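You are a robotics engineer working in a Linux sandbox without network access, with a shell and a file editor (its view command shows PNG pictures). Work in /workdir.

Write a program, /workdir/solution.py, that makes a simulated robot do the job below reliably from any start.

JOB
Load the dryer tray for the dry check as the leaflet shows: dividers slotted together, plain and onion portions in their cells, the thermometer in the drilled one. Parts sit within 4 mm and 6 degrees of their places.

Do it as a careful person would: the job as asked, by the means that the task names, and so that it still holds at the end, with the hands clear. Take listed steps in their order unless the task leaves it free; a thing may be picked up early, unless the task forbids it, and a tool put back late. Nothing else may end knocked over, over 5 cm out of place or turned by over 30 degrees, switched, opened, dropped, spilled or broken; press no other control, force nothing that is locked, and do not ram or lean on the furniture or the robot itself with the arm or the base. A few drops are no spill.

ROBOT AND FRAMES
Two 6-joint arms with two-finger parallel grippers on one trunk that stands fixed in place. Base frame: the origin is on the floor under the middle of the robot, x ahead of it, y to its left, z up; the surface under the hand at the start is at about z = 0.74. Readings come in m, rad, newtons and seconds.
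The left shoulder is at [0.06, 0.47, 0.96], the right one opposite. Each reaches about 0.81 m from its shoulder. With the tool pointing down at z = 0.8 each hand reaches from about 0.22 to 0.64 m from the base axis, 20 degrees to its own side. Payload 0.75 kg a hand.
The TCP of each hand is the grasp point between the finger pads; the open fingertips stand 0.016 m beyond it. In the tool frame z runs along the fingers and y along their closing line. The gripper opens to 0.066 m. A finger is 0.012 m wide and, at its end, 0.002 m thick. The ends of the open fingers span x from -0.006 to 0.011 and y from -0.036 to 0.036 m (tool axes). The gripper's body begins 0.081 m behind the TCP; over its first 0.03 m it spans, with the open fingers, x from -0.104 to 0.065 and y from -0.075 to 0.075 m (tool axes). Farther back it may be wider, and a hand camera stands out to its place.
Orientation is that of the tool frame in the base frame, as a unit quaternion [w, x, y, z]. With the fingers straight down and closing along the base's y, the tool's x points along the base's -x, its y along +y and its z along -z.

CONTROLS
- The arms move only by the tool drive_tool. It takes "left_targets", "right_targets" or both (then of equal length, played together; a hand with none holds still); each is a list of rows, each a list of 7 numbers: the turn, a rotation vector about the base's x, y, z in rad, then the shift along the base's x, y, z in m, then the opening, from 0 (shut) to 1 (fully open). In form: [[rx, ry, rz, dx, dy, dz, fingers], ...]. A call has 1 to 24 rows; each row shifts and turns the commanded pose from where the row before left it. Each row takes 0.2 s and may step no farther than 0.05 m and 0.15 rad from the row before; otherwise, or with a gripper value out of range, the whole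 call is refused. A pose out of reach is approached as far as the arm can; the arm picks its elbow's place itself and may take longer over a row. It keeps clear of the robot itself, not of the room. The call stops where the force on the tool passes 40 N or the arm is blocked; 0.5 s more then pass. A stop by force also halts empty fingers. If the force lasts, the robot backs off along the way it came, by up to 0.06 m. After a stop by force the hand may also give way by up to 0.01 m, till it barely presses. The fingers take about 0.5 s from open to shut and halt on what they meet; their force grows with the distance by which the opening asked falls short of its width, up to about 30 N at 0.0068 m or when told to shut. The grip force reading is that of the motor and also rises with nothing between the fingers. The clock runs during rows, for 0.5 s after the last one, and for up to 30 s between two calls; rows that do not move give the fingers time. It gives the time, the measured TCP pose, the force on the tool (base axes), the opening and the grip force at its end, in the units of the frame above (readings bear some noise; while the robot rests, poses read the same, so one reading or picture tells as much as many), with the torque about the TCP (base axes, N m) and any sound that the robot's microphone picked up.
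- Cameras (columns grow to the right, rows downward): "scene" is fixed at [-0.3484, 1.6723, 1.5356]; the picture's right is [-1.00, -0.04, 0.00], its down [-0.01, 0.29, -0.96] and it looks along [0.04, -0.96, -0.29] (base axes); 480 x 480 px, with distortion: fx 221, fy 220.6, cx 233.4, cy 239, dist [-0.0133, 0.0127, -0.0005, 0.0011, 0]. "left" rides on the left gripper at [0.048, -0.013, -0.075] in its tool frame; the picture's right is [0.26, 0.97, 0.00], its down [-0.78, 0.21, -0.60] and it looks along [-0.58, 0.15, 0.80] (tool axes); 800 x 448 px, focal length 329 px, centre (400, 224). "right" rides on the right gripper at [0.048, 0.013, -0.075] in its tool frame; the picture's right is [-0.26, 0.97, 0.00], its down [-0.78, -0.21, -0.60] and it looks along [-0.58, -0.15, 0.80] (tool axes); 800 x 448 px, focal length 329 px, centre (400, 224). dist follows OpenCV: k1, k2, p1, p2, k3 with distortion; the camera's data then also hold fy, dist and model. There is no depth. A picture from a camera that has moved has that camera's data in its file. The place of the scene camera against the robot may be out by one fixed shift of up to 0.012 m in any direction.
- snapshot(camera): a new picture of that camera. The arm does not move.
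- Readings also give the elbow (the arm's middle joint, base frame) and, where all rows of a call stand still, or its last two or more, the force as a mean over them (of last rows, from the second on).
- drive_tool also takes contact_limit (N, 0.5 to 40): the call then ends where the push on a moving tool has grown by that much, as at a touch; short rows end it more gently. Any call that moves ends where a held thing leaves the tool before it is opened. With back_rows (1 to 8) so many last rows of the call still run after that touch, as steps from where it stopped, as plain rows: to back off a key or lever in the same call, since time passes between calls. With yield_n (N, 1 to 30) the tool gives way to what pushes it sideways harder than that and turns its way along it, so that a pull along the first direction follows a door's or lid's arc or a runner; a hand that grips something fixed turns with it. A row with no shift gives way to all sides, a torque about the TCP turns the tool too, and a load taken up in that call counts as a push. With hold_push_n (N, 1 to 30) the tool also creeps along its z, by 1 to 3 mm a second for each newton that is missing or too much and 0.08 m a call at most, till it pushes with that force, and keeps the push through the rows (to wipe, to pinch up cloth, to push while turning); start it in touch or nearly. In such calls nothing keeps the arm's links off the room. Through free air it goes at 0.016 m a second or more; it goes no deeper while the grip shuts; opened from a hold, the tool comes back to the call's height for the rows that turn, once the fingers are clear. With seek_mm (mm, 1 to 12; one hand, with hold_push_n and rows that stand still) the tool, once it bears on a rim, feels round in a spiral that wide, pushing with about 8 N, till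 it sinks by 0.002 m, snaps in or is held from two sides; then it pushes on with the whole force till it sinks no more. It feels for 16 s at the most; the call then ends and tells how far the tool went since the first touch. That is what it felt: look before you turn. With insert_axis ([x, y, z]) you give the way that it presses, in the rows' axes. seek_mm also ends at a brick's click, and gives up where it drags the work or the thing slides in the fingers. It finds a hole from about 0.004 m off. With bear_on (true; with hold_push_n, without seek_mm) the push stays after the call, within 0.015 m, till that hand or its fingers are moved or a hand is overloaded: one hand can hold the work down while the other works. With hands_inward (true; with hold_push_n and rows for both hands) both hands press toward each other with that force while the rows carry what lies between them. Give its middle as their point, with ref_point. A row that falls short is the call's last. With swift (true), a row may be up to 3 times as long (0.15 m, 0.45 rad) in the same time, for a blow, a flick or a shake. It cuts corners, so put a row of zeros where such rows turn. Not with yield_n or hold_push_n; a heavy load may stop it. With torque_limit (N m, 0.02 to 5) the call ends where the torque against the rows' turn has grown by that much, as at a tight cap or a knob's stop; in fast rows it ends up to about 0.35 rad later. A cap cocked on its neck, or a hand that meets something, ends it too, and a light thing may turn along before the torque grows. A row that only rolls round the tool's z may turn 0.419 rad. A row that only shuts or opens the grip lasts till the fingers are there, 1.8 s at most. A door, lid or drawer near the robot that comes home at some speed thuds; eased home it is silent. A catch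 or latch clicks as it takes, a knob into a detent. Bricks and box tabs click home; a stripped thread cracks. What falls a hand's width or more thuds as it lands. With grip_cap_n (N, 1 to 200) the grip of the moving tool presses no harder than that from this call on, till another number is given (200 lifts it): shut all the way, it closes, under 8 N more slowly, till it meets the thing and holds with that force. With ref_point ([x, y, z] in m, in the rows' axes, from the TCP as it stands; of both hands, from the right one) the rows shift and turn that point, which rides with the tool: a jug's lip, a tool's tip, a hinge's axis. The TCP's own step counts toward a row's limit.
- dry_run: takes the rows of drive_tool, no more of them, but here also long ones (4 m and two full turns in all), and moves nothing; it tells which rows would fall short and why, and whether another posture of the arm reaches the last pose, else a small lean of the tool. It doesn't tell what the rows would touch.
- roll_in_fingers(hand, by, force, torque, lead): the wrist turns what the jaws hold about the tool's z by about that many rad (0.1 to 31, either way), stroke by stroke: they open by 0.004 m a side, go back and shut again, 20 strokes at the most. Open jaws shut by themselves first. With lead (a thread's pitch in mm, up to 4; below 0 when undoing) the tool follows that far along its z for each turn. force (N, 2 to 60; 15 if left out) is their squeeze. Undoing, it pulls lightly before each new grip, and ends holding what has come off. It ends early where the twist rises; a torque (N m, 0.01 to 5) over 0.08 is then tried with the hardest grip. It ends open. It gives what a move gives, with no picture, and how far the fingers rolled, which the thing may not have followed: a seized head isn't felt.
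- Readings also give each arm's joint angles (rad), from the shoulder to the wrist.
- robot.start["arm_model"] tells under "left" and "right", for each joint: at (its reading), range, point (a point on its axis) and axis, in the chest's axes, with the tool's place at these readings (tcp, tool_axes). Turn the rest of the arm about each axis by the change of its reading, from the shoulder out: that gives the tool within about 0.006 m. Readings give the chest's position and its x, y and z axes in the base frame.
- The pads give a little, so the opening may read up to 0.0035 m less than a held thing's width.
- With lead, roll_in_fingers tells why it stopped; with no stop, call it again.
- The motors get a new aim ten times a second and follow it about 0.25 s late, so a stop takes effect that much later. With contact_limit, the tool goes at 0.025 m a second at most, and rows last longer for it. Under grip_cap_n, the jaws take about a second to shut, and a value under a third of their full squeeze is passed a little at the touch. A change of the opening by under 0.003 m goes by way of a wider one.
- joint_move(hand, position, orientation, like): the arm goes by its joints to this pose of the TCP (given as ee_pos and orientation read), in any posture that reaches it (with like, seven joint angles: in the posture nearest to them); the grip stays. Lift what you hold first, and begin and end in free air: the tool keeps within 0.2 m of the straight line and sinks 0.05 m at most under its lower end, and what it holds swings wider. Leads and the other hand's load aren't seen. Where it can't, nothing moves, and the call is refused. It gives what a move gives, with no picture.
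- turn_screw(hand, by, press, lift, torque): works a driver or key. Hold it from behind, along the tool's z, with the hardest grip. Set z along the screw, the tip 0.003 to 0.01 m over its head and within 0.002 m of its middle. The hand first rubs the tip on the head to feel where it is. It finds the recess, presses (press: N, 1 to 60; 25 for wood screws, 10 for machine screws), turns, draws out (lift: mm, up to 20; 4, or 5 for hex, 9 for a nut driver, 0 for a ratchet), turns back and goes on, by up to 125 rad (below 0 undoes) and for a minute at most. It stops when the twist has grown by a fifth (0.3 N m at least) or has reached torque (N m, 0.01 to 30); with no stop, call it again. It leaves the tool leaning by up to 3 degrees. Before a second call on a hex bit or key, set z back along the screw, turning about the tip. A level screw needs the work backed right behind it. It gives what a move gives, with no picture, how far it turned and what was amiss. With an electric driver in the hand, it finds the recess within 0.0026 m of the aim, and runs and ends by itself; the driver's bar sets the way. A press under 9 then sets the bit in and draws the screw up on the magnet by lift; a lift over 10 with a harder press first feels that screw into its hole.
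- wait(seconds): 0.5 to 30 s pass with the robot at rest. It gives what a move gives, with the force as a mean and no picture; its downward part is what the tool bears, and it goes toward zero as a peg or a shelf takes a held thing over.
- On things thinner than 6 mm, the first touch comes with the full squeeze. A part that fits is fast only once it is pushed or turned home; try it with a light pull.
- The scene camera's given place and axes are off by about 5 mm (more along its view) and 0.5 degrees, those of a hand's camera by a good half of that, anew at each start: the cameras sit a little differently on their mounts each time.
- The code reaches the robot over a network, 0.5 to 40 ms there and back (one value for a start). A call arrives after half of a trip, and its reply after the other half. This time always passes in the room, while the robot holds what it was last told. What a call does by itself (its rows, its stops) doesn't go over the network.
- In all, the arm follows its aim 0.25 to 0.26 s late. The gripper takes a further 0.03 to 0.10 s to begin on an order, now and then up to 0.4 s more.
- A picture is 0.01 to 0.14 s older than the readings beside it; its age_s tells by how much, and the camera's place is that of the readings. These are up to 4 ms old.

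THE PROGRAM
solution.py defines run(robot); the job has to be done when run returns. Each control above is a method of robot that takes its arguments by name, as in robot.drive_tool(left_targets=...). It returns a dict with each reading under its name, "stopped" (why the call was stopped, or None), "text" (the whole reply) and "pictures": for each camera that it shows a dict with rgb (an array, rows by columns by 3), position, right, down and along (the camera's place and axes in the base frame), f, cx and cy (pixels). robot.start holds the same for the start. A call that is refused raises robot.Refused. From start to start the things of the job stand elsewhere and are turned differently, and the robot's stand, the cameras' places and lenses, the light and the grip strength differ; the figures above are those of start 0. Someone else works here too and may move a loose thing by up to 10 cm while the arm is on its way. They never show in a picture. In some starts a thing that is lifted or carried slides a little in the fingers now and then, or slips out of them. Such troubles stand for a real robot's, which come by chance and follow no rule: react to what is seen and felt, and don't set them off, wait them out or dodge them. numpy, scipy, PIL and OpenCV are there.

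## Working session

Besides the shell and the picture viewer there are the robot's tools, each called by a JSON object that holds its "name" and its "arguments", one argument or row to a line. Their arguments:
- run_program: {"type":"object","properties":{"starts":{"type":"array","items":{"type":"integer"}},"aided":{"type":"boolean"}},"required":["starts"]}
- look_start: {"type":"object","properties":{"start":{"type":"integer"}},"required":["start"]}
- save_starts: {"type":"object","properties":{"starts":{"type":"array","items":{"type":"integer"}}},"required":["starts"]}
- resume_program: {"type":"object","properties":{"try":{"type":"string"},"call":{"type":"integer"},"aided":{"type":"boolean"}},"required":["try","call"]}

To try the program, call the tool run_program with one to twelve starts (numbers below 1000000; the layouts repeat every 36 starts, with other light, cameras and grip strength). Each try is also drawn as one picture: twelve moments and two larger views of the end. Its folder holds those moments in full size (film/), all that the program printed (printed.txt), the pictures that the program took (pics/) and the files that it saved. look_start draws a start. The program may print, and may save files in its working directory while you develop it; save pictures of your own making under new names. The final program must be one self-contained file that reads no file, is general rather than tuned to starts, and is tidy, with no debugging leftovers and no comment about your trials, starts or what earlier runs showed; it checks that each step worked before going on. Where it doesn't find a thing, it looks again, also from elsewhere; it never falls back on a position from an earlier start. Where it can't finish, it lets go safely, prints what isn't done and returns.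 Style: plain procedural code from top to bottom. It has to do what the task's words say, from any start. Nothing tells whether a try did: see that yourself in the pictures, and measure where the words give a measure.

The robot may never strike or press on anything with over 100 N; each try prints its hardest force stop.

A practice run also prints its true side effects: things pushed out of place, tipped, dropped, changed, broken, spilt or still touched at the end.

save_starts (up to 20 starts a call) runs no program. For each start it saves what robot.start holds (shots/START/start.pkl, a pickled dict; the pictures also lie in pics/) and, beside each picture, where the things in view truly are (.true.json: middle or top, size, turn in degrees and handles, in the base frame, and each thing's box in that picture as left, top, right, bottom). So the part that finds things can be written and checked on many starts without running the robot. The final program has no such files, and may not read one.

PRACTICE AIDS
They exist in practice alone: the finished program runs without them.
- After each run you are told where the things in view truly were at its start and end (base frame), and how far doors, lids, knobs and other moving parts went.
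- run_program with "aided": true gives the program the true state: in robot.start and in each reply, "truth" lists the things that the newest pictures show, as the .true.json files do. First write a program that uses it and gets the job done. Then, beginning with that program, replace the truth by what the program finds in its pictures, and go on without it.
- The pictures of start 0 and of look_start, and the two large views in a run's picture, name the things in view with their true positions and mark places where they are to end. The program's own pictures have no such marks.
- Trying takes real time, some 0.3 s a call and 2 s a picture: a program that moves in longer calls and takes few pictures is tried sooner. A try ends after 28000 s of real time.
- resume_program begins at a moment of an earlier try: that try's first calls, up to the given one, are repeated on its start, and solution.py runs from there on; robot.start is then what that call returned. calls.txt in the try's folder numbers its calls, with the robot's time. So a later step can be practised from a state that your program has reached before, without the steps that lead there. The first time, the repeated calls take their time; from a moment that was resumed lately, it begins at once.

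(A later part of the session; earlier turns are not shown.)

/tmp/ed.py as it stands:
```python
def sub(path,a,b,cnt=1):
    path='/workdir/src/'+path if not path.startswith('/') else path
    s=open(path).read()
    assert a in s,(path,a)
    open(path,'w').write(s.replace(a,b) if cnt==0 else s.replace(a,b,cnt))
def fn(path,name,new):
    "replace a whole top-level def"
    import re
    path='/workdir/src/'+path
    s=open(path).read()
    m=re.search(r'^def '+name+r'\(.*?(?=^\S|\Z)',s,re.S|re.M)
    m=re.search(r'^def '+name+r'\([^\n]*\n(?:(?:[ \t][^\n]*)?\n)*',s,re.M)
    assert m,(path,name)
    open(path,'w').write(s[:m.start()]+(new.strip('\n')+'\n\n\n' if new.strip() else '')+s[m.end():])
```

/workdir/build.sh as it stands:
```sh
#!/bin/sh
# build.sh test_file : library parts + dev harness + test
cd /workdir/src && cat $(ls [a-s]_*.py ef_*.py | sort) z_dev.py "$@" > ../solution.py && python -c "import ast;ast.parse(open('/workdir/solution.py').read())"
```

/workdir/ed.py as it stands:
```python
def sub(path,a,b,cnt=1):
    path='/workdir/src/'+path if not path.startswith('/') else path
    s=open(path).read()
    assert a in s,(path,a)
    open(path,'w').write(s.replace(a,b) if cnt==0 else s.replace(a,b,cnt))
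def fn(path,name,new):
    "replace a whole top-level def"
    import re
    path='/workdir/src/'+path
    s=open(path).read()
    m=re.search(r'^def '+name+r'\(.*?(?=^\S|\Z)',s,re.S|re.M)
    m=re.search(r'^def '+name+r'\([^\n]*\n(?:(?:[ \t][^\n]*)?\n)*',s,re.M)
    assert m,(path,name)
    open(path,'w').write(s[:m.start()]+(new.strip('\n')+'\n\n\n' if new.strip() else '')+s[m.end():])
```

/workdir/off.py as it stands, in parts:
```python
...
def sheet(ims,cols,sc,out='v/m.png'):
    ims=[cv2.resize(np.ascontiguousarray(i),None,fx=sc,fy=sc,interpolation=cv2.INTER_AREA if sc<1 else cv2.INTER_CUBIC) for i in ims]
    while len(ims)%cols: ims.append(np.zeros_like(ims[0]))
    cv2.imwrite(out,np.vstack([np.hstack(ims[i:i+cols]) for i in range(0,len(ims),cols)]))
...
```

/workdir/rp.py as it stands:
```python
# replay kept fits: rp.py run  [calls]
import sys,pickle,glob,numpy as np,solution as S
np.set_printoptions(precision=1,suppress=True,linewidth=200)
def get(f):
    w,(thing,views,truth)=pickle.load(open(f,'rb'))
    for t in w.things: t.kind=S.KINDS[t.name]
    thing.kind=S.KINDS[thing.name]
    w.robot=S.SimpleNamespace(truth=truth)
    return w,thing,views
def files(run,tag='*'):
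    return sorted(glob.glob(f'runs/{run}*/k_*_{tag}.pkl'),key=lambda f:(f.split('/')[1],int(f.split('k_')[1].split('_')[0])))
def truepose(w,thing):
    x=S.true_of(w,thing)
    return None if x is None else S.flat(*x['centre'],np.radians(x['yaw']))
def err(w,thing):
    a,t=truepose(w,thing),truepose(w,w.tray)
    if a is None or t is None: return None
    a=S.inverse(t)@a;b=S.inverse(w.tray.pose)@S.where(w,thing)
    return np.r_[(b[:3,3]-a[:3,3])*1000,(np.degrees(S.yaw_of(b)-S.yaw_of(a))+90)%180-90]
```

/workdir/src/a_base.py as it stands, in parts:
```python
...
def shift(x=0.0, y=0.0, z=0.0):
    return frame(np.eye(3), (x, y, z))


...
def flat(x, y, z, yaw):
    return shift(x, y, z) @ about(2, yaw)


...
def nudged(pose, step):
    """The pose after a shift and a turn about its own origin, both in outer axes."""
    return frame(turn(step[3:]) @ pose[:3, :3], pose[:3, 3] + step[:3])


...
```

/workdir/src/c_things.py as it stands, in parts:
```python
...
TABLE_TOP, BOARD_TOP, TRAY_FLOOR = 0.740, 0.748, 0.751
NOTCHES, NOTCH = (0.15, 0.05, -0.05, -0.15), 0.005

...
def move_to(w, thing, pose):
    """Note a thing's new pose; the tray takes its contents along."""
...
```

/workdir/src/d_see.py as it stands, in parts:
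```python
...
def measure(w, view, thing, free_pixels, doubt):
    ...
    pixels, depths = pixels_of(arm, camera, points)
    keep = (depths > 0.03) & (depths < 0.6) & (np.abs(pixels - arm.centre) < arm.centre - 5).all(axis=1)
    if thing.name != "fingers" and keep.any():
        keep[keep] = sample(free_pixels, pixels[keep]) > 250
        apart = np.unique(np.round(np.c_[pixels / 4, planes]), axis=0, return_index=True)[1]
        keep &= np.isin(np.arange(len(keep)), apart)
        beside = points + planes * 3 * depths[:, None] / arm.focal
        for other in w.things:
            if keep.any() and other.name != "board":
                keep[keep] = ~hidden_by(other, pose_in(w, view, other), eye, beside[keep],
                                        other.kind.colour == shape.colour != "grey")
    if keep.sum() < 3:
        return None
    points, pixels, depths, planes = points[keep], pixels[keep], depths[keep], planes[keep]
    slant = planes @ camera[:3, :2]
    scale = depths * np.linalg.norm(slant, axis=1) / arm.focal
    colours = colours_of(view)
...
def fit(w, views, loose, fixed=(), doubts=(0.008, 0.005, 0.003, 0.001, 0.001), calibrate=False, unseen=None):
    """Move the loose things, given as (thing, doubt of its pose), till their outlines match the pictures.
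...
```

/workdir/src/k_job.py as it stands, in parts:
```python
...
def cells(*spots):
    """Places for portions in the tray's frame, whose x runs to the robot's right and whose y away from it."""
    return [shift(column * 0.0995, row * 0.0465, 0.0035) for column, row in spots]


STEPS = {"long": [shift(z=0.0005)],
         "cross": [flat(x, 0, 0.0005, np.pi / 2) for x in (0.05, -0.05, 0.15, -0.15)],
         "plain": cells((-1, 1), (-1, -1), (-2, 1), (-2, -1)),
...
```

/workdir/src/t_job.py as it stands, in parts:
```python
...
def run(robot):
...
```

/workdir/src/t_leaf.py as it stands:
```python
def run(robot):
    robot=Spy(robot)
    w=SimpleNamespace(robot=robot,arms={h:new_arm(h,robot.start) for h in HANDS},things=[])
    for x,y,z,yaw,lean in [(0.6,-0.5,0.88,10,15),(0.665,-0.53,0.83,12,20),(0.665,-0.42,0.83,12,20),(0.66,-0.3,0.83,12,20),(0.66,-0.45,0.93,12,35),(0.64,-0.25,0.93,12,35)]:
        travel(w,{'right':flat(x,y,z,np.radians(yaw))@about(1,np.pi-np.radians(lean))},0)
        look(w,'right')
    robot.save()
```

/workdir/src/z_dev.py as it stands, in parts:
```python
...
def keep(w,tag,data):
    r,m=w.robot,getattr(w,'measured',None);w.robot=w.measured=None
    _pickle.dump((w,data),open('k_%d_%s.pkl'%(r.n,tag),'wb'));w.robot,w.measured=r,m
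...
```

View /workdir/v/m.png

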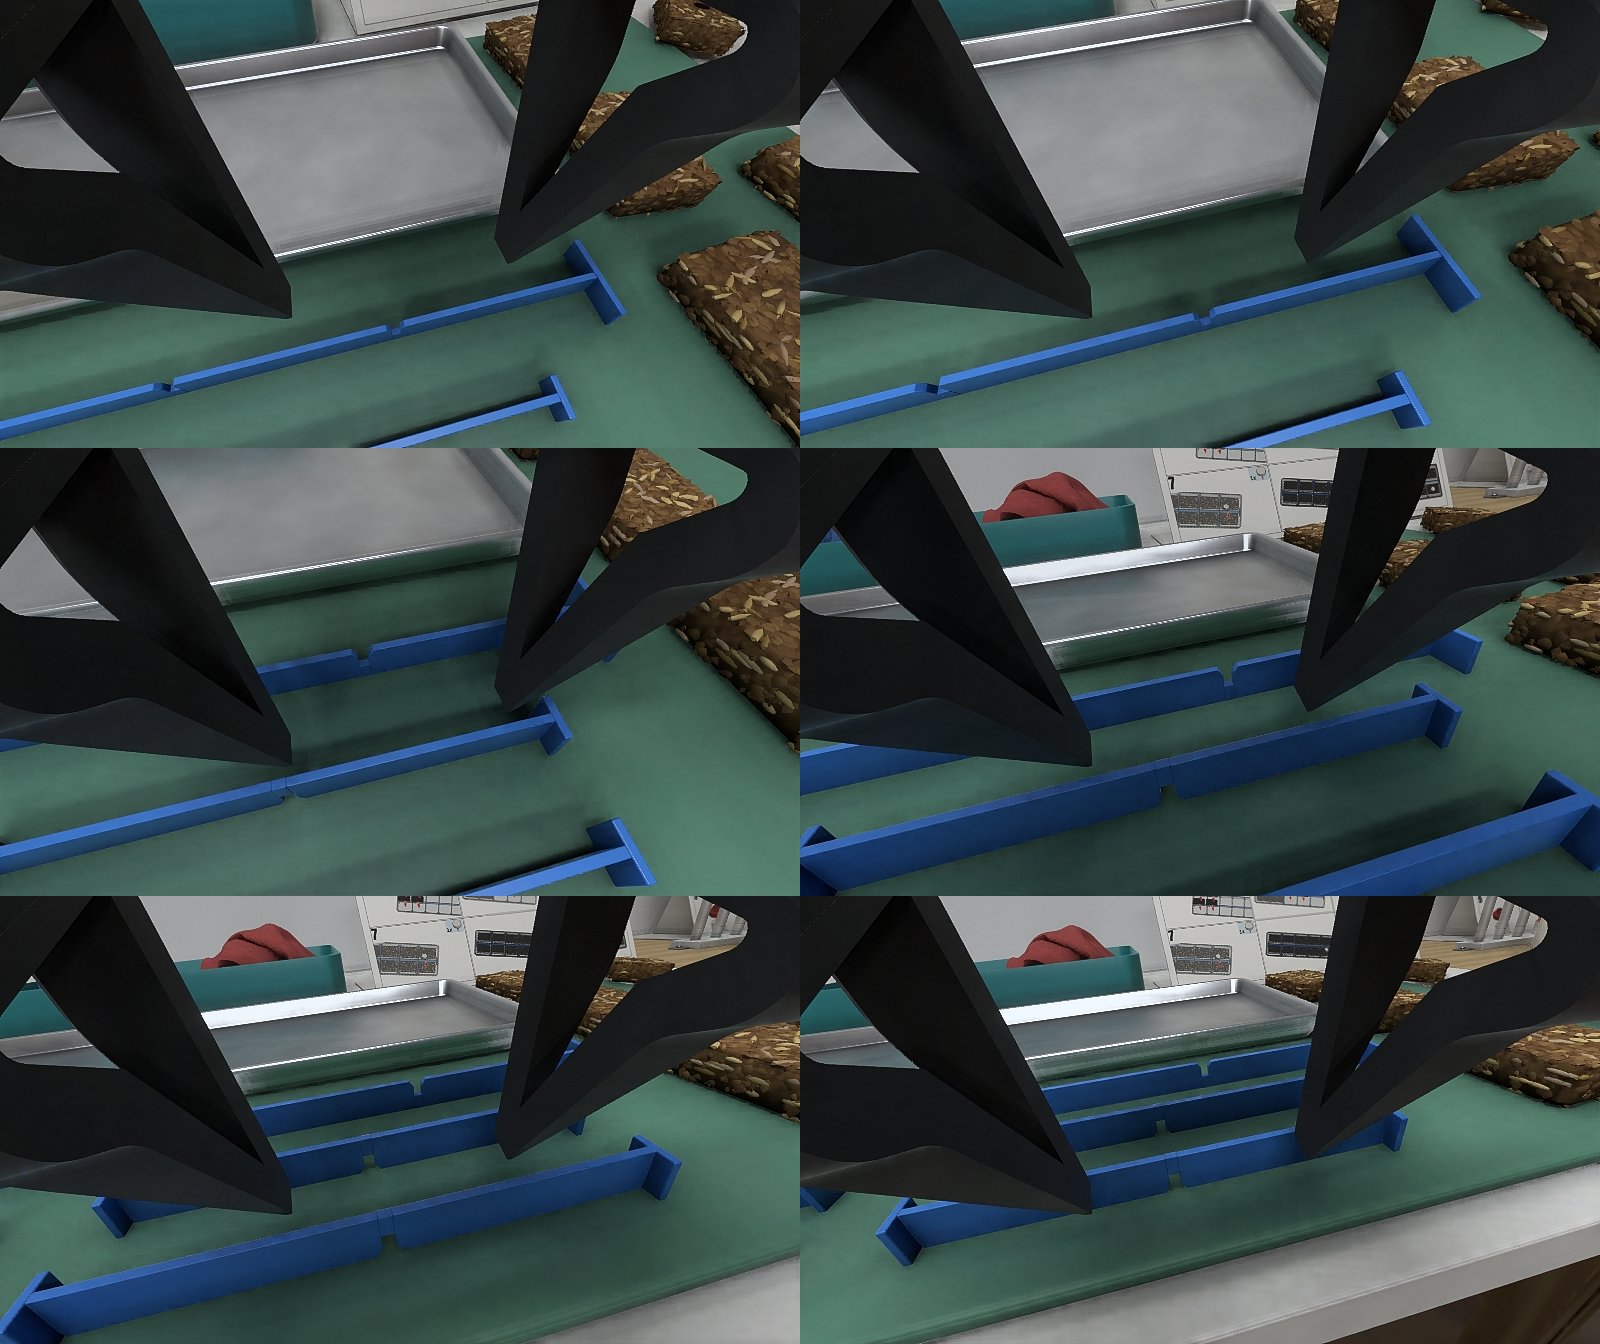

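```bash
cd /workdir && python - <<'E'
import cv2,glob,numpy as np,off
fs=[f for f in sorted(glob.glob('runs/018_start53/pics/*.png')) if '000_' not in f]
print(fs)
off.sheet([cv2.imread(f)[::-1,::-1] for f in fs[:2]],2,1)
E
```

```text
[]Traceback (most recent call last):
  File "<stdin>", line 4, in <module>
  File "/workdir/off.py", line 33, in sheet
    cv2.imwrite(out,np.vstack([np.hstack(ims[i:i+cols]) for i in range(0,len(ims),cols)]))
                    ~~~~~~~~~^^^^^^^^^^^^^^^^^^^^^^^^^^^^^^^^^^^^^^^^^^^^^^^^^^^^^^^^^^^^
    return _nx.concatenate(arrs, 0, dtype=dtype, casting=casting)
           ~~~~~~~~~~~~~~~^^^^^^^^^^^^^^^^^^^^^^^^^^^^^^^^^^^^^^^
ValueError: need at least one array to concatenate
```

View /workdir/v/m.png

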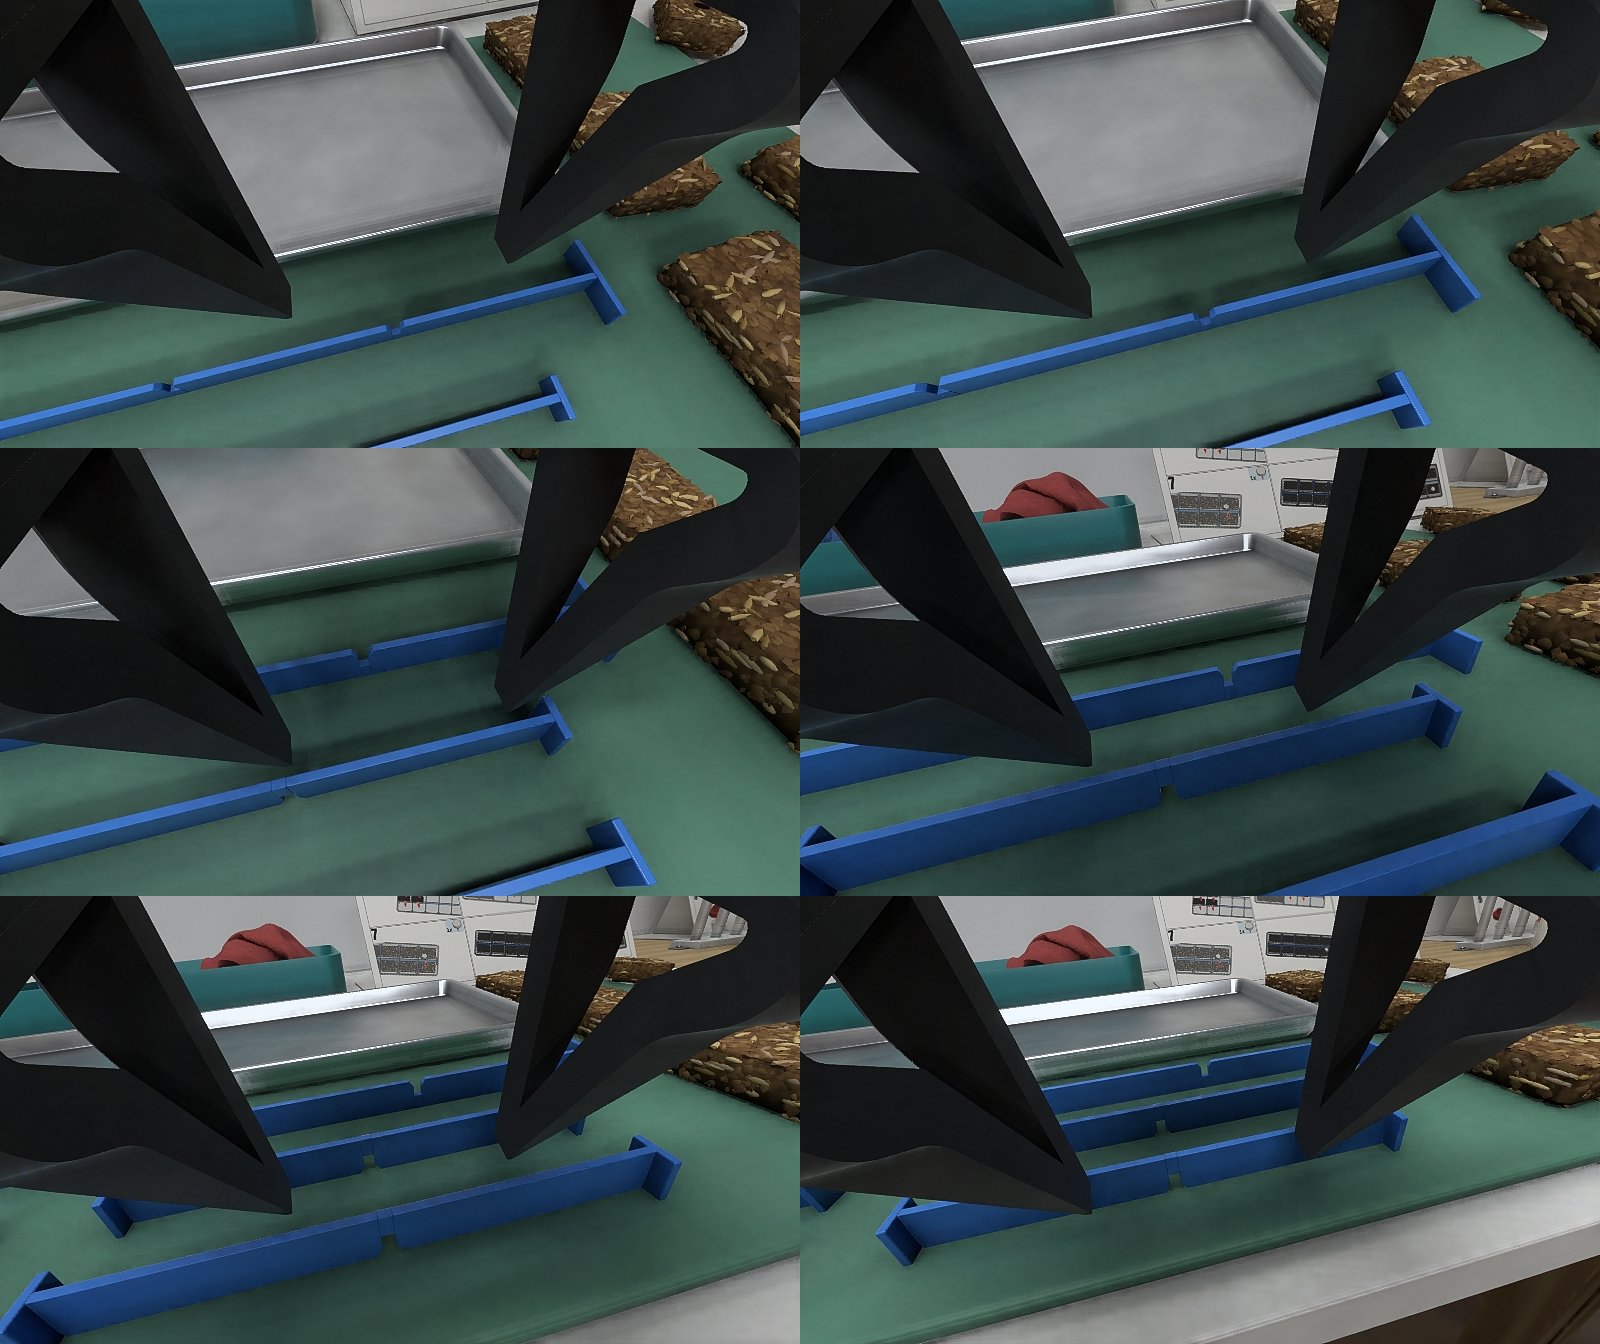

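```bash
cd /workdir && ./build.sh t_leaf.py
```

```text
(no output)
```

{"name": "run_program", "arguments": {
  "starts": [37],
  "aided": true
}}

```text
start 37: the program ran to its end; ended at 14 s after 12 calls; force stops 0; side effects: none; picture: runs/020_start37/film.png
truly, at the start (base frame, m): dryer tray middle [0.579, 0.02, 0.758], turned -90.0 degrees; long divider middle [0.431, 0.02, 0.756], turned -90.0 degrees; cross divider middle [0.348, 0.135, 0.756], turned -90.0 degrees; cross divider middle [0.348, -0.095, 0.756], turned -90.0 degrees; cross divider middle [0.388, 0.135, 0.756], turned -90.0 degrees; cross divider middle [0.388, -0.095, 0.756], turned -90.0 degrees; plain beef portion middle [0.331, 0.331, 0.759], turned -86.0 degrees; plain beef portion middle [0.406, 0.425, 0.759], turned -3.0 degrees; plain beef portion middle [0.449, 0.54, 0.751], turned -1.0 degrees; plain beef portion middle [0.565, 0.509, 0.755], turned -69.0 degrees; onion beef portion middle [0.386, -0.295, 0.759], turned 3.0 degrees; onion beef portion middle [0.345, -0.452, 0.756], turned -74.0 degrees; onion beef portion middle [0.448, -0.507, 0.751], turned -105.0 degrees; onion beef portion middle [0.507, -0.36, 0.759], turned 99.0 degrees; onion beef portion middle [0.626, -0.295, 0.759], turned 3.0 degrees; drilled onion portion middle [0.623, -0.424, 0.759], turned -178.0 degrees
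truly, at the end (base frame, m): dryer tray middle [0.579, 0.02, 0.758], turned -90.0 degrees; long divider middle [0.431, 0.02, 0.756], turned -90.0 degrees; cross divider middle [0.348, 0.135, 0.756], turned -90.0 degrees; cross divider middle [0.348, -0.095, 0.756], turned -90.0 degrees; cross divider middle [0.388, 0.135, 0.756], turned -90.0 degrees; cross divider middle [0.388, -0.095, 0.756], turned -90.0 degrees; plain beef portion middle [0.331, 0.331, 0.759], turned -86.0 degrees; plain beef portion middle [0.406, 0.425, 0.759], turned -3.0 degrees; plain beef portion middle [0.449, 0.54, 0.751], turned -1.0 degrees; plain beef portion middle [0.565, 0.509, 0.755], turned -69.0 degrees; onion beef portion middle [0.386, -0.295, 0.759], turned 3.0 degrees; onion beef portion middle [0.345, -0.452, 0.756], turned -74.0 degrees; onion beef portion middle [0.448, -0.507, 0.751], turned -105.0 degrees; onion beef portion middle [0.507, -0.36, 0.759], turned 99.0 degrees; onion beef portion middle [0.626, -0.295, 0.759], turned 3.0 degrees; drilled onion portion middle [0.623, -0.424, 0.759], turned -178.0 degrees
calls 12 pictures 6 real s 13 cpu 1
```

```bash
cd /workdir && python - <<'E'
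import cv2,glob,numpy as np,off
fs=[f for f in sorted(glob.glob('runs/020_start37/pics/*.png')) if '000_' not in f]
print(fs)
off.sheet([cv2.imread(f)[::-1,::-1] for f in fs[:6]],2,0.8)
E
```

```text
['runs/020_start37/pics/002_right.png', 'runs/020_start37/pics/005_right.png', 'runs/020_start37/pics/007_right.png', 'runs/020_start37/pics/009_right.png', 'runs/020_start37/pics/012_right.png', 'runs/020_start37/pics/014_right.png']
```

View /workdir/v/m.png

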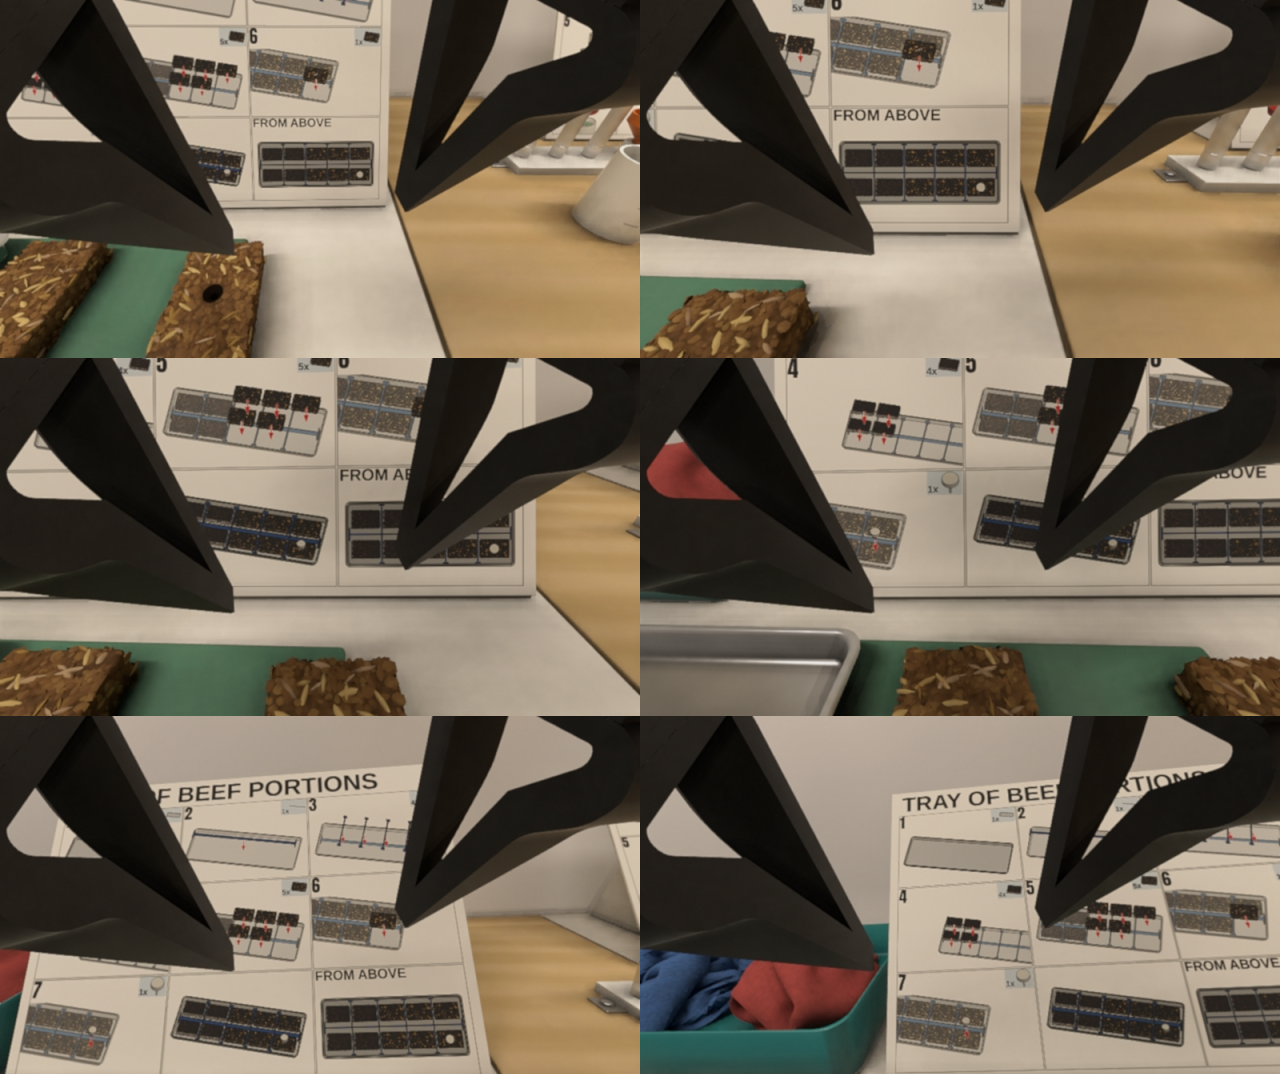

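```bash
cd /workdir && cat > q2.py <<'E'
import cv2,numpy as np
from scipy.ndimage import map_coordinates as mc
def edge(g,a,b,n,t0=.12,t1=.88):
    pts=[]
    for t in np.linspace(t0,t1,40):
        p=a+t*(b-a);s=np.arange(-4,6,.1);v=mc(g,(p[1]+s*n[1],p[0]+s*n[0]),order=3,prefilter=True)
        hi=v[-10:].mean();lo=v[:60].min();i=np.flatnonzero(v<(hi+lo)/2).max();pts.append(p+s[i]*n)
    l=cv2.fitLine(np.float32(pts),cv2.DIST_HUBER,0,.01,.01).ravel();return np.cross([l[2],l[3],1],[l[2]+l[0],l[3]+l[1],1])
out=[]
for f,c,t0 in(('002',[(258,141),(374,141),(374,186),(258,186)],.12),('005',[(839-640,141),(1001-640,140),(1001-640,204),(839-640,204)],.3),('012',[(321,996-716),(466,995-716),(471,1057-716),(321,1059-716)],.12)):
    im=cv2.imread(f'runs/020_start37/pics/{f}_right.png')[::-1,::-1].copy();g=im.mean(2);c=np.array(c)/.8
    L=[edge(g,c[0],c[1],np.array([0,-1.]),t0),edge(g,c[1],c[2],np.array([1.,0])),edge(g,c[3],c[2],np.array([0,1.]),t0),edge(g,c[0],c[3],np.array([-1.,0]),.12,.88 if t0<.2 else .4)]
    P=np.float32([(lambda q:q[:2]/q[2])(np.cross(L[i-1],L[i])) for i in range(4)])
    H=cv2.getPerspectiveTransform(P,np.float32([(-260,-102),(260,-102),(260,102),(-260,102)])*2+np.float32((560,230)))
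    r=cv2.warpPerspective(im,H,(1121,461),flags=cv2.INTER_CUBIC);out.append(r)
    G=r.mean(2);prof=G[:,160:700].mean(1) if t0<.2 else G[:,260:700].mean(1)
    y=(np.arange(461)-230)/2
    print(f,'rows',' '.join('%d:%d'%(y[i],prof[i]) for i in range(14,450,6)))
    prof=np.r_[G[100:170],G[290:360]].mean(0);x=(np.arange(1121)-560)/2
    for x0 in(-246,-148,-49,49,148,246):
        k=np.flatnonzero(np.abs(x-x0)<9);v=prof[k]-prof[k].min();print(x0,'%.1f'%((x[k]*v).sum()/v.sum()),end=' | ')
    k=G[270:380,910:1010]>(G[270:380,910:1010].max()+40)/2;n,lab,st,ce=cv2.connectedComponentsWithStats(np.uint8(k));i=1+st[1:,4].argmax();print('dial',(ce[i]+(910-560,270-230))/2)
im=np.vstack([np.uint8(255*(r/255.)**.6) for r in out[:2]])
for j in range(2):
  for cx in(-2,-1,0,1,2):
    for ry in(-1,1): cv2.rectangle(im,(int(560+2*(98.4*cx-45)),int(461*j+230+2*(46.5*ry-29))),(int(560+2*(98.4*cx+45)),int(461*j+230+2*(46.5*ry+29))),(0,255,255),1)
cv2.imwrite('v/m.png',im)
E
python q2.py
```

```text
002 rows -108:188 -105:167 -102:121 -99:75 -96:70 -93:90 -90:111 -87:119 -84:121 -81:117 -78:99 -75:69 -72:46 -69:42 -66:44 -63:45 -60:44 -57:43 -54:42 -51:42 -48:42 -45:42 -42:42 -39:42 -36:42 -33:42 -30:43 -27:42 -24:43 -21:63 -18:94 -15:115 -12:120 -9:119 -6:113 -3:91 0:79 3:93 6:113 9:119 12:118 15:109 18:86 21:57 24:42 27:42 30:43 33:43 36:43 39:43 42:42 45:41 48:41 51:42 54:43 57:42 60:41 63:41 66:41 69:42 72:47 75:71 78:100 81:118 84:120 87:116 90:108 93:87 96:69 99:78 102:121 105:160 108:182
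-246 -247.3 | -148 -146.2 | -49 -46.8 | 49 48.9 | 148 150.8 | 246 248.1 | dial [200.86949088  46.76842705]
005 rows -108:185 -105:170 -102:117 -99:64 -96:59 -93:76 -90:101 -87:112 -84:115 -81:117 -78:118 -75:107 -72:71 -69:42 -66:41 -63:45 -60:45 -57:44 -54:45 -51:46 -48:45 -45:43 -42:43 -39:43 -36:44 -33:44 -30:44 -27:44 -24:44 -21:45 -18:44 -15:48 -12:83 -9:115 -6:118 -3:116 0:117 3:105 6:70 9:86 12:118 15:118 18:117 21:115 24:91 27:54 30:43 33:46 36:46 39:46 42:46 45:46 48:43 51:43 54:44 57:44 60:44 63:44 66:45 69:46 72:45 75:46 78:73 81:109 84:120 87:118 90:111 93:92 96:86 99:107 102:131 105:177 108:181
-246 -245.8 | -148 -144.5 | -49 -46.1 | 49 51.8 | 148 150.6 | 246 247.9 | dial [202.43727273  53.19159091]
012 rows -108:176 -105:165 -102:114 -99:69 -96:66 -93:87 -90:104 -87:109 -84:111 -81:108 -78:79 -75:45 -72:40 -69:42 -66:42 -63:41 -60:42 -57:41 -54:39 -51:40 -48:41 -45:41 -42:41 -39:42 -36:42 -33:41 -30:41 -27:41 -24:67 -21:102 -18:113 -15:112 -12:112 -9:99 -6:70 -3:81 0:109 3:113 6:113 9:113 12:93 15:56 18:39 21:41 24:42 27:42 30:42 33:44 36:42 39:40 42:41 45:42 48:43 51:43 54:43 57:43 60:42 63:42 66:42 69:42 72:62 75:98 78:115 81:115 84:113 87:109 90:96 93:77 96:71 99:84 102:124 105:171 108:184
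-246 -247.1 | -148 -149.7 | -49 -51.3 | 49 49.2 | 148 149.8 | 246 247.2 | dial [196.52097253  43.15757238]
```

View /workdir/v/m.png

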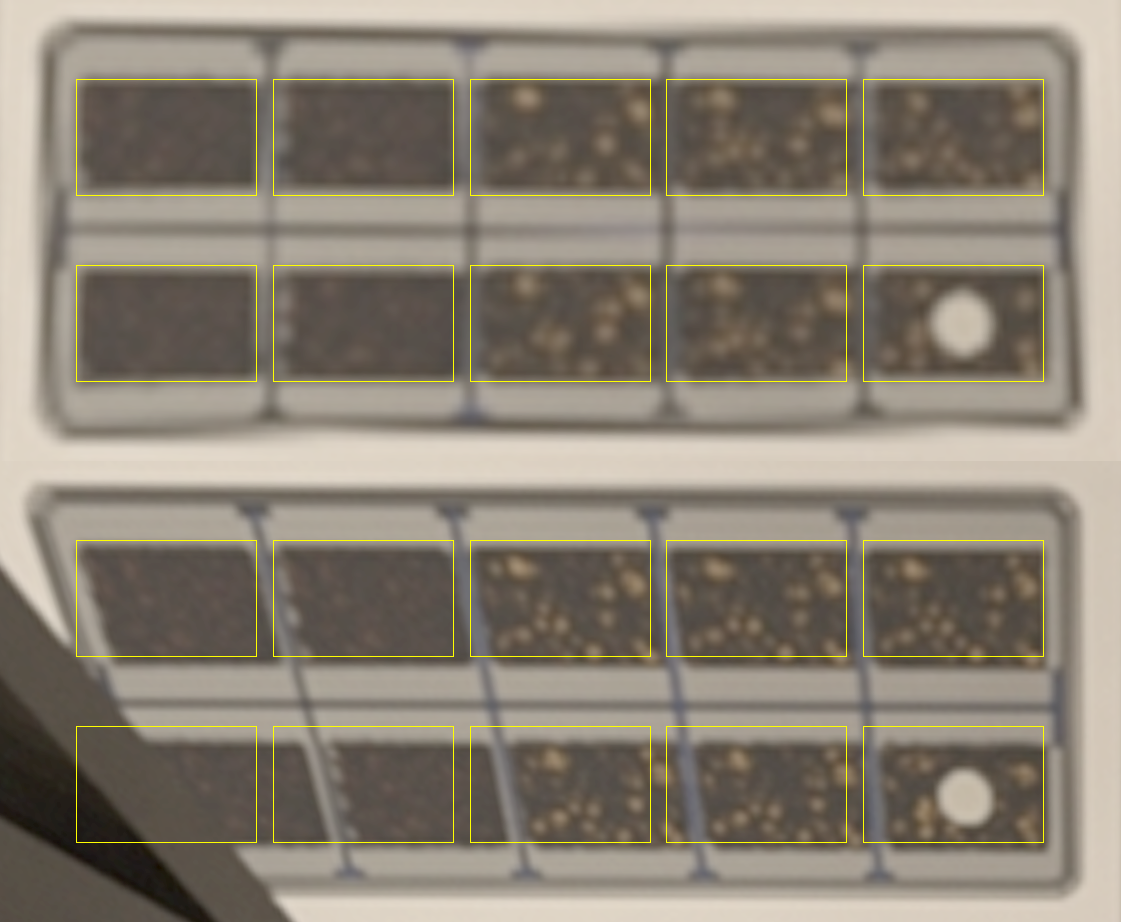

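```bash
cd /workdir && export OMP_NUM_THREADS=1 OPENBLAS_NUM_THREADS=1 && python - <<'E'
from ed import *
sub('c_things.py','NOTCHES, NOTCH = (0.15, 0.05, -0.05, -0.15), 0.005','PITCH, NOTCH = 0.0984, 0.005\nNOTCHES = PITCH * np.array([-1.5, -0.5, 0.5, 1.5])')
sub('k_job.py','column * 0.0995, row * 0.0465','column * PITCH, row * 0.0468')
sub('k_job.py','[flat(x, 0, 0.0005, np.pi / 2) for x in (0.05, -0.05, 0.15, -0.15)]','[flat(x, 0, 0.0005, np.pi / 2) for x in NOTCHES[[2, 1, 3, 0]]]')
sub('d_see.py','''            if keep.any() and other.name != "board":''','''            if keep.any() and other.name != "board" and not (other is thing and thing.name == "portion"):''')
E
sed -n 1,22p src/c_things.py | grep -n cuts
```

```text
17:    cuts = [-inner] + [x + side * NOTCH / 2 for x in notches for side in (-1, 1)] + [inner]
19:            + [block(b - a, 0.003, 0.008, (a + b) / 2, 0.004 * notched_side) for a, b in zip(cuts[::2], cuts[1::2])]
```

```bash
cd /workdir && export OMP_NUM_THREADS=1 OPENBLAS_NUM_THREADS=1 && ./build.sh t_job.py && cat > q3.py <<'E'
import rp,solution as S,numpy as np,re,copy,sys
res={}
for run in('019_start37','019_start53','017_start37','017_start53'):
    notes={int(l.split()[0]):l for l in open(f'runs/{run}/notes.txt') if ' held portion' in l}
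    ref=None;prev=None
    for f in rp.files(run):
        n=int(f.split('k_')[1].split('_')[0]);tag=f.split('_')[-1][:-4]
        w,thing,views=rp.get(f)
        if tag=='inspect' or tag=='slid' and thing is w.tray:
            t=rp.truepose(w,w.tray);ref=(w.tray.pose,t)
        if tag=='held' and thing.name=='portion' and prev=='before':
            step=np.array([float(x) for x in notes[n].split()[3:9]]);step=np.r_[step[:3]/1000,np.radians(step[3:])]
            prior=S.nudged(thing.pose,-step);out=[]
            t=rp.truepose(w,w.tray)
            if t is None or rp.truepose(w,thing) is None: continue
            S.move_to(w,w.tray,ref[0]);tray0=w.tray.pose
            contents=[o for o in w.things if o.in_tray]
            for name,tr in(('none',None),('fixed',0),('.5',.0005),('1',.001),('3',.003)):
                S.move_to(w,w.tray,tray0);thing.pose=prior
                for v in views: v.slack=np.zeros(6)
                D=(0.008,0.005,0.003,0.0015,0.001)
                if tr==0: S.fit(w,views,[(thing,S.HELD)],[],D)
                elif tr: S.fit(w,views,[(thing,S.HELD),(w.tray,np.array([tr,tr,1e-4,1e-4,1e-4,tr*2.7]))],contents,D)
                e=rp.err(w,thing);res.setdefault(name,[]).append(e);out.append('%s %4.1f %4.1f %4.1f'%(name,*e[:3]))
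            print(run[:3],run[-2:],n,thing.hand[0],' | '.join(out),'n',thing.shown,'%.2f'%thing.seen,flush=True)
        prev=tag
for k,v in res.items(): print(k,np.mean(v,0).round(2),np.sqrt(np.mean(np.square(v),0)).round(2))
E
python q3.py
```

```text
019 37 306 l none -0.3 -0.7 -1.9 | fixed  0.2 -0.4 -0.2 | .5  0.0 -0.5 -0.2 | 1 -0.1 -0.5 -0.2 | 3 -0.2 -0.5 -0.2 n 76 0.80
019 37 322 l none -0.7 -0.3 -1.9 | fixed  0.2 -0.1 -0.2 | .5 -0.2 -0.1 -0.2 | 1 -0.5 -0.1 -0.2 | 3 -0.6 -0.1 -0.2 n 65 0.90
019 37 340 l none  0.5 -0.2 -0.7 | fixed  0.4  0.2  0.2 | .5  0.6  0.2  0.2 | 1 -0.7  0.2  0.2 | 3 -1.0  0.1  0.2 n 55 0.90
019 37 358 l none  0.1 -0.6 -1.2 | fixed  0.1 -0.8 -0.4 | .5  0.1 -0.4 -0.4 | 1  0.1 -0.1 -0.4 | 3  0.1  0.2 -0.4 n 68 0.75
019 37 392 r none  1.5  0.8 -2.3 | fixed  0.2  1.0 -0.7 | .5 -0.0  0.3 -0.7 | 1 -0.2 -0.1 -0.7 | 3 -0.3 -0.3 -0.7 n 62 0.87
019 37 411 r none -0.7  0.7 -1.3 | fixed -0.1  1.2 -0.2 | .5  0.2  0.8 -0.2 | 1  0.4  0.6 -0.2 | 3  0.6  0.5 -0.2 n 56 0.82
019 37 429 r none  0.7 -0.4 -1.2 | fixed  1.1 -0.0  0.3 | .5  1.0 -0.3  0.3 | 1  0.8 -0.5  0.2 | 3  0.8 -0.6  0.2 n 55 0.92
019 37 457 r none -0.3  0.5 -0.8 | fixed  0.1  0.9  0.1 | .5  0.3  0.5  0.1 | 1  0.4  0.3  0.1 | 3  0.5  0.1  0.1 n 57 0.77
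019 37 475 r none  0.4 -0.3 -0.6 | fixed  0.4  0.0  0.4 | .5  0.4  0.2  0.4 | 1  0.1  0.2  0.4 | 3 -0.1  0.2  0.4 n 53 0.90
019 37 492 r none  0.4 -0.7 -1.4 | fixed -0.8 -1.2  0.0 | .5 -0.8 -0.4  0.0 | 1 -0.8  0.1  0.0 | 3 -0.9  0.4  0.0 n 68 0.84
019 53 293 l none  0.0  0.4 -1.6 | fixed  0.4  0.5 -0.7 | .5  0.3  0.5 -0.7 | 1  0.3  0.5 -0.7 | 3  0.3  0.5 -0.7 n 74 0.86
019 53 314 l none  1.2  0.7 -1.1 | fixed  0.6  0.3  0.0 | .5  0.3  0.7  0.0 | 1  0.1  0.9  0.0 | 3 -0.1  1.0  0.0 n 68 0.77
019 53 336 l none  0.4  1.3 -1.5 | fixed  0.4  1.7 -0.3 | .5 -0.2  1.4 -0.4 | 1 -0.8  1.4 -0.4 | 3 -1.1  1.3 -0.4 n 56 0.89
019 53 354 l none  0.2  1.7 -1.1 | fixed  0.0  2.0 -0.5 | .5 -0.0  1.8 -0.5 | 1 -0.0  1.6 -0.5 | 3 -0.0  1.5 -0.5 n 56 0.89
019 53 393 r none  0.6 -0.7 -0.6 | fixed -0.9 -0.5  0.5 | .5 -0.3 -0.8  0.5 | 1  0.1 -0.9  0.5 | 3  0.4 -1.0  0.5 n 61 0.83
019 53 432 r none  0.3  0.1  3.6 | fixed -0.6  0.2  1.2 | .5  0.5 -0.5  0.8 | 1  2.4 -0.7  0.8 | 3  3.3 -0.8  0.8 n 52 0.81
019 53 478 r none -1.0 -0.2 -0.1 | fixed -1.3 -0.1  0.2 | .5 -1.1 -0.8  0.2 | 1  2.2 -1.5  0.2 | 3  4.2 -1.5  0.2 n 60 0.86
019 53 510 r none -0.7 -0.3 -0.1 | fixed -0.8 -0.0  0.6 | .5  1.5 -0.5  0.9 | 1  2.9 -0.8  0.9 | 3  3.7 -1.1  0.9 n 54 0.71
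none [ 0.1  0.1 -0.9 -0.2] [0.7 0.7 1.5 0.6]
fixed [-0.   0.3  0.  -0.2] [0.6 0.9 0.5 0.6]
.5 [ 0.1  0.1  0.  -0.2] [0.6 0.7 0.5 0.6]
1 [ 0.4  0.   0.  -0.2] [1.1 0.8 0.5 0.6]
3 [ 0.5 -0.   0.  -0.1] [1.6 0.8 0.5 0.6]
```

```bash
cd /workdir && export OMP_NUM_THREADS=1 OPENBLAS_NUM_THREADS=1 && cat > q4.py <<'E'
import rp,solution as S,numpy as np,re,copy,sys
# how well tray+contents match in portion views with a steady tray, when the tray is right or displaced
for run in('019_start37','019_start53'):
    ref=None
    for f in rp.files(run):
        n=int(f.split('k_')[1].split('_')[0]);tag=f.split('_')[-1][:-4]
        w,thing,views=rp.get(f)
        if tag=='inspect' or tag=='slid' and thing is w.tray: ref=w.tray.pose
        if tag in('held','placed') and thing.name=='portion' and n<440:
            contents=[o for o in w.things if o.in_tray and o is not thing];out=[];p0=thing.pose;it=thing.in_tray;thing.in_tray=False
            for d in((0,0),(.003,0),(0,.004),(0,.008),(.02,.03)):
                S.move_to(w,w.tray,S.shift(*d)@ref);thing.pose=p0
                for v in views: v.slack=np.zeros(6)
                S.fit(w,views,[(thing,S.HELD if tag=='held' else S.STILL),(w.tray,np.array([.001,.0005,1e-4,1e-4,1e-4,.002]))],contents,(0.008,0.005,0.003,0.0015,0.001))
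                g=[w.tray]+contents
                out.append('%.2f/%.2f (%4.1f %4.1f)'%(w.tray.seen,sum(t.seen*t.shown for t in g)/sum(t.shown for t in g),*(w.tray.pose-ref)[:2,3]*1000))
            print(run[-2:],n,tag[0],' | '.join(out),flush=True)
E
python q4.py
```

```text
37 306 h 0.69/0.64 ( 0.1 -0.2) | 0.69/0.62 ( 0.8 -0.2) | 0.69/0.61 ( 0.0  1.9) | 0.71/0.56 ( 0.2  7.4) | 0.13/0.21 (19.7 29.6)
37 312 p 0.70/0.62 (-0.1 -0.3) | 0.70/0.63 ( 0.7 -0.3) | 0.70/0.63 (-0.1  1.8) | 0.71/0.52 ( 0.0  7.3) | 0.00/0.00 (19.7 30.0)
37 322 h 0.82/0.78 ( 0.0 -0.4) | 0.82/0.78 ( 0.7 -0.4) | 0.82/0.78 ( 0.1  1.7) | 0.81/0.47 (-0.0  7.0) | 0.00/0.00 (20.5 30.0)
37 329 p 0.81/0.71 (-0.1 -0.3) | 0.80/0.71 ( 0.6 -0.3) | 0.80/0.69 ( 0.0  1.8) | 0.81/0.40 ( 0.0  7.7) | 0.00/0.00 (19.4 30.0)
37 340 h 0.87/0.67 ( 0.1 -0.6) | 0.87/0.64 ( 0.9 -0.7) | 0.87/0.63 (-0.1  3.0) | 0.87/0.59 (-0.1  7.3) | 0.00/0.11 (20.1 29.9)
37 347 p 0.72/0.68 (-0.3 -0.2) | 0.73/0.67 ( 0.5 -0.2) | 0.72/0.68 (-0.4  2.0) | 0.69/0.54 (-0.3  7.1) | 0.10/0.11 (20.6 29.6)
37 358 h 0.60/0.70 (-0.6 -0.0) | 0.60/0.68 ( 0.3  0.0) | 0.50/0.43 (-0.6  4.0) | 0.50/0.49 (-0.7  8.0) | 0.00/0.02 (20.0 29.8)
37 364 p 0.82/0.67 (-1.0 -0.1) | 0.82/0.68 (-0.1 -0.1) | 0.82/0.70 (-0.9  2.1) | 0.50/0.41 (-1.0  8.2) | 0.00/0.01 (20.1 30.1)
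37 392 h 0.70/0.65 ( 1.1 -0.2) | 0.70/0.65 ( 1.8 -0.2) | 0.65/0.61 ( 0.6  3.0) | 0.51/0.45 ( 0.7  7.7) | 0.00/0.00 (20.0 29.9)
37 399 p 0.68/0.65 ( 0.8 -0.1) | 0.69/0.66 ( 1.5 -0.1) | 0.70/0.62 ( 0.7  2.2) | 0.64/0.44 ( 0.5  7.4) | 0.00/0.00 (19.7 30.0)
37 411 h 0.75/0.71 ( 0.6  0.3) | 0.75/0.71 ( 1.3  0.3) | 0.86/0.73 ( 0.5  2.5) | 0.71/0.50 ( 0.7  7.2) | 0.00/0.01 (20.0 30.0)
37 419 p 0.77/0.78 ( 0.5  0.3) | 0.77/0.78 ( 1.2  0.2) | 0.77/0.77 ( 0.5  2.3) | 0.83/0.61 ( 0.6  4.7) | 0.00/0.01 (19.4 30.1)
37 429 h 0.85/0.68 ( 0.5 -0.2) | 0.84/0.68 ( 1.2 -0.1) | 0.86/0.65 ( 0.5  2.1) | 0.87/0.56 ( 0.3  7.1) | 0.00/0.01 (20.1 30.1)
37 435 p 0.81/0.65 ( 0.3 -0.1) | 0.85/0.66 ( 1.1 -0.1) | 0.83/0.64 ( 0.4  2.0) | 0.79/0.47 ( 0.2  7.1) | 0.03/0.01 (19.7 29.9)
53 293 h 0.09/0.47 ( 0.0 -0.1) | 0.11/0.48 ( 0.8 -0.0) | 0.11/0.41 ( 0.0  3.9) | 0.11/0.48 ( 0.3  7.7) | 0.06/0.18 (20.1 29.7)
53 302 p 0.29/0.54 (-0.1 -0.2) | 0.29/0.50 ( 0.7 -0.2) | 0.23/0.37 (-0.1  3.9) | 0.27/0.41 (-0.1  7.4) | 0.04/0.01 (20.0 29.9)
53 314 h 0.85/0.75 (-0.5 -0.3) | 0.83/0.73 ( 0.2 -0.3) | 0.83/0.62 (-0.3  3.6) | 0.57/0.59 (-0.2  7.4) | 0.03/0.03 (20.0 30.0)
53 324 p 0.83/0.69 (-0.7 -0.3) | 0.81/0.68 ( 0.1 -0.3) | 0.83/0.65 (-0.7  1.8) | 0.80/0.44 (-0.4  7.2) | 0.04/0.02 (19.1 30.1)
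53 336 h 0.00/0.57 ( 0.1 -0.5) | 0.00/0.56 ( 0.9 -0.3) | 0.00/0.58 ( 0.3  2.7) | 0.00/0.44 ( 0.4  7.0) | 0.00/0.02 (18.7 30.0)
53 343 p 0.30/0.55 (-0.0 -0.1) | 0.30/0.55 ( 0.8 -0.1) | 0.30/0.56 (-0.1  2.1) | 0.26/0.43 (-0.1  7.0) | 0.00/0.09 (19.6 29.7)
53 354 h 0.65/0.66 ( 0.4 -0.0) | 0.64/0.65 ( 1.1 -0.0) | 0.64/0.69 ( 0.5  2.0) | 0.59/0.49 ( 0.2  7.0) | 0.00/0.03 (18.9 30.0)
53 363 p 0.58/0.68 ( 0.4 -0.1) | 0.58/0.68 ( 1.3 -0.1) | 0.57/0.69 ( 0.4  2.0) | 0.41/0.50 ( 0.4  6.9) | 0.00/0.02 (19.5 30.0)
53 393 h 0.81/0.65 ( 0.3  0.7) | 0.81/0.65 ( 1.0  0.7) | 0.80/0.68 ( 0.0  3.1) | 0.76/0.53 ( 0.3  7.5) | 0.27/0.16 (20.0 30.0)
53 399 h 0.77/0.61 ( 0.4  0.9) | 0.83/0.62 ( 1.0  0.9) | 0.83/0.61 ( 0.3  3.4) | 0.72/0.47 ( 0.4  7.5) | 0.21/0.13 (20.0 30.0)
53 404 h 0.83/0.59 ( 1.0  1.3) | 0.83/0.58 ( 1.7  1.2) | 0.79/0.63 ( 0.9  3.5) | 0.82/0.52 ( 1.0  7.4) | 0.24/0.15 (19.9 29.9)
53 432 h 0.71/0.64 ( 1.4  1.0) | 0.71/0.64 ( 2.0  0.9) | 0.71/0.67 ( 0.9  4.0) | 0.83/0.68 ( 0.8  6.5) | 0.19/0.11 (20.0 29.9)
53 436 h 0.73/0.69 ( 1.3  1.0) | 0.71/0.68 ( 2.0  1.0) | 0.69/0.71 ( 1.0  4.2) | 0.66/0.67 ( 0.8  6.6) | 0.15/0.13 (20.0 29.9)
```

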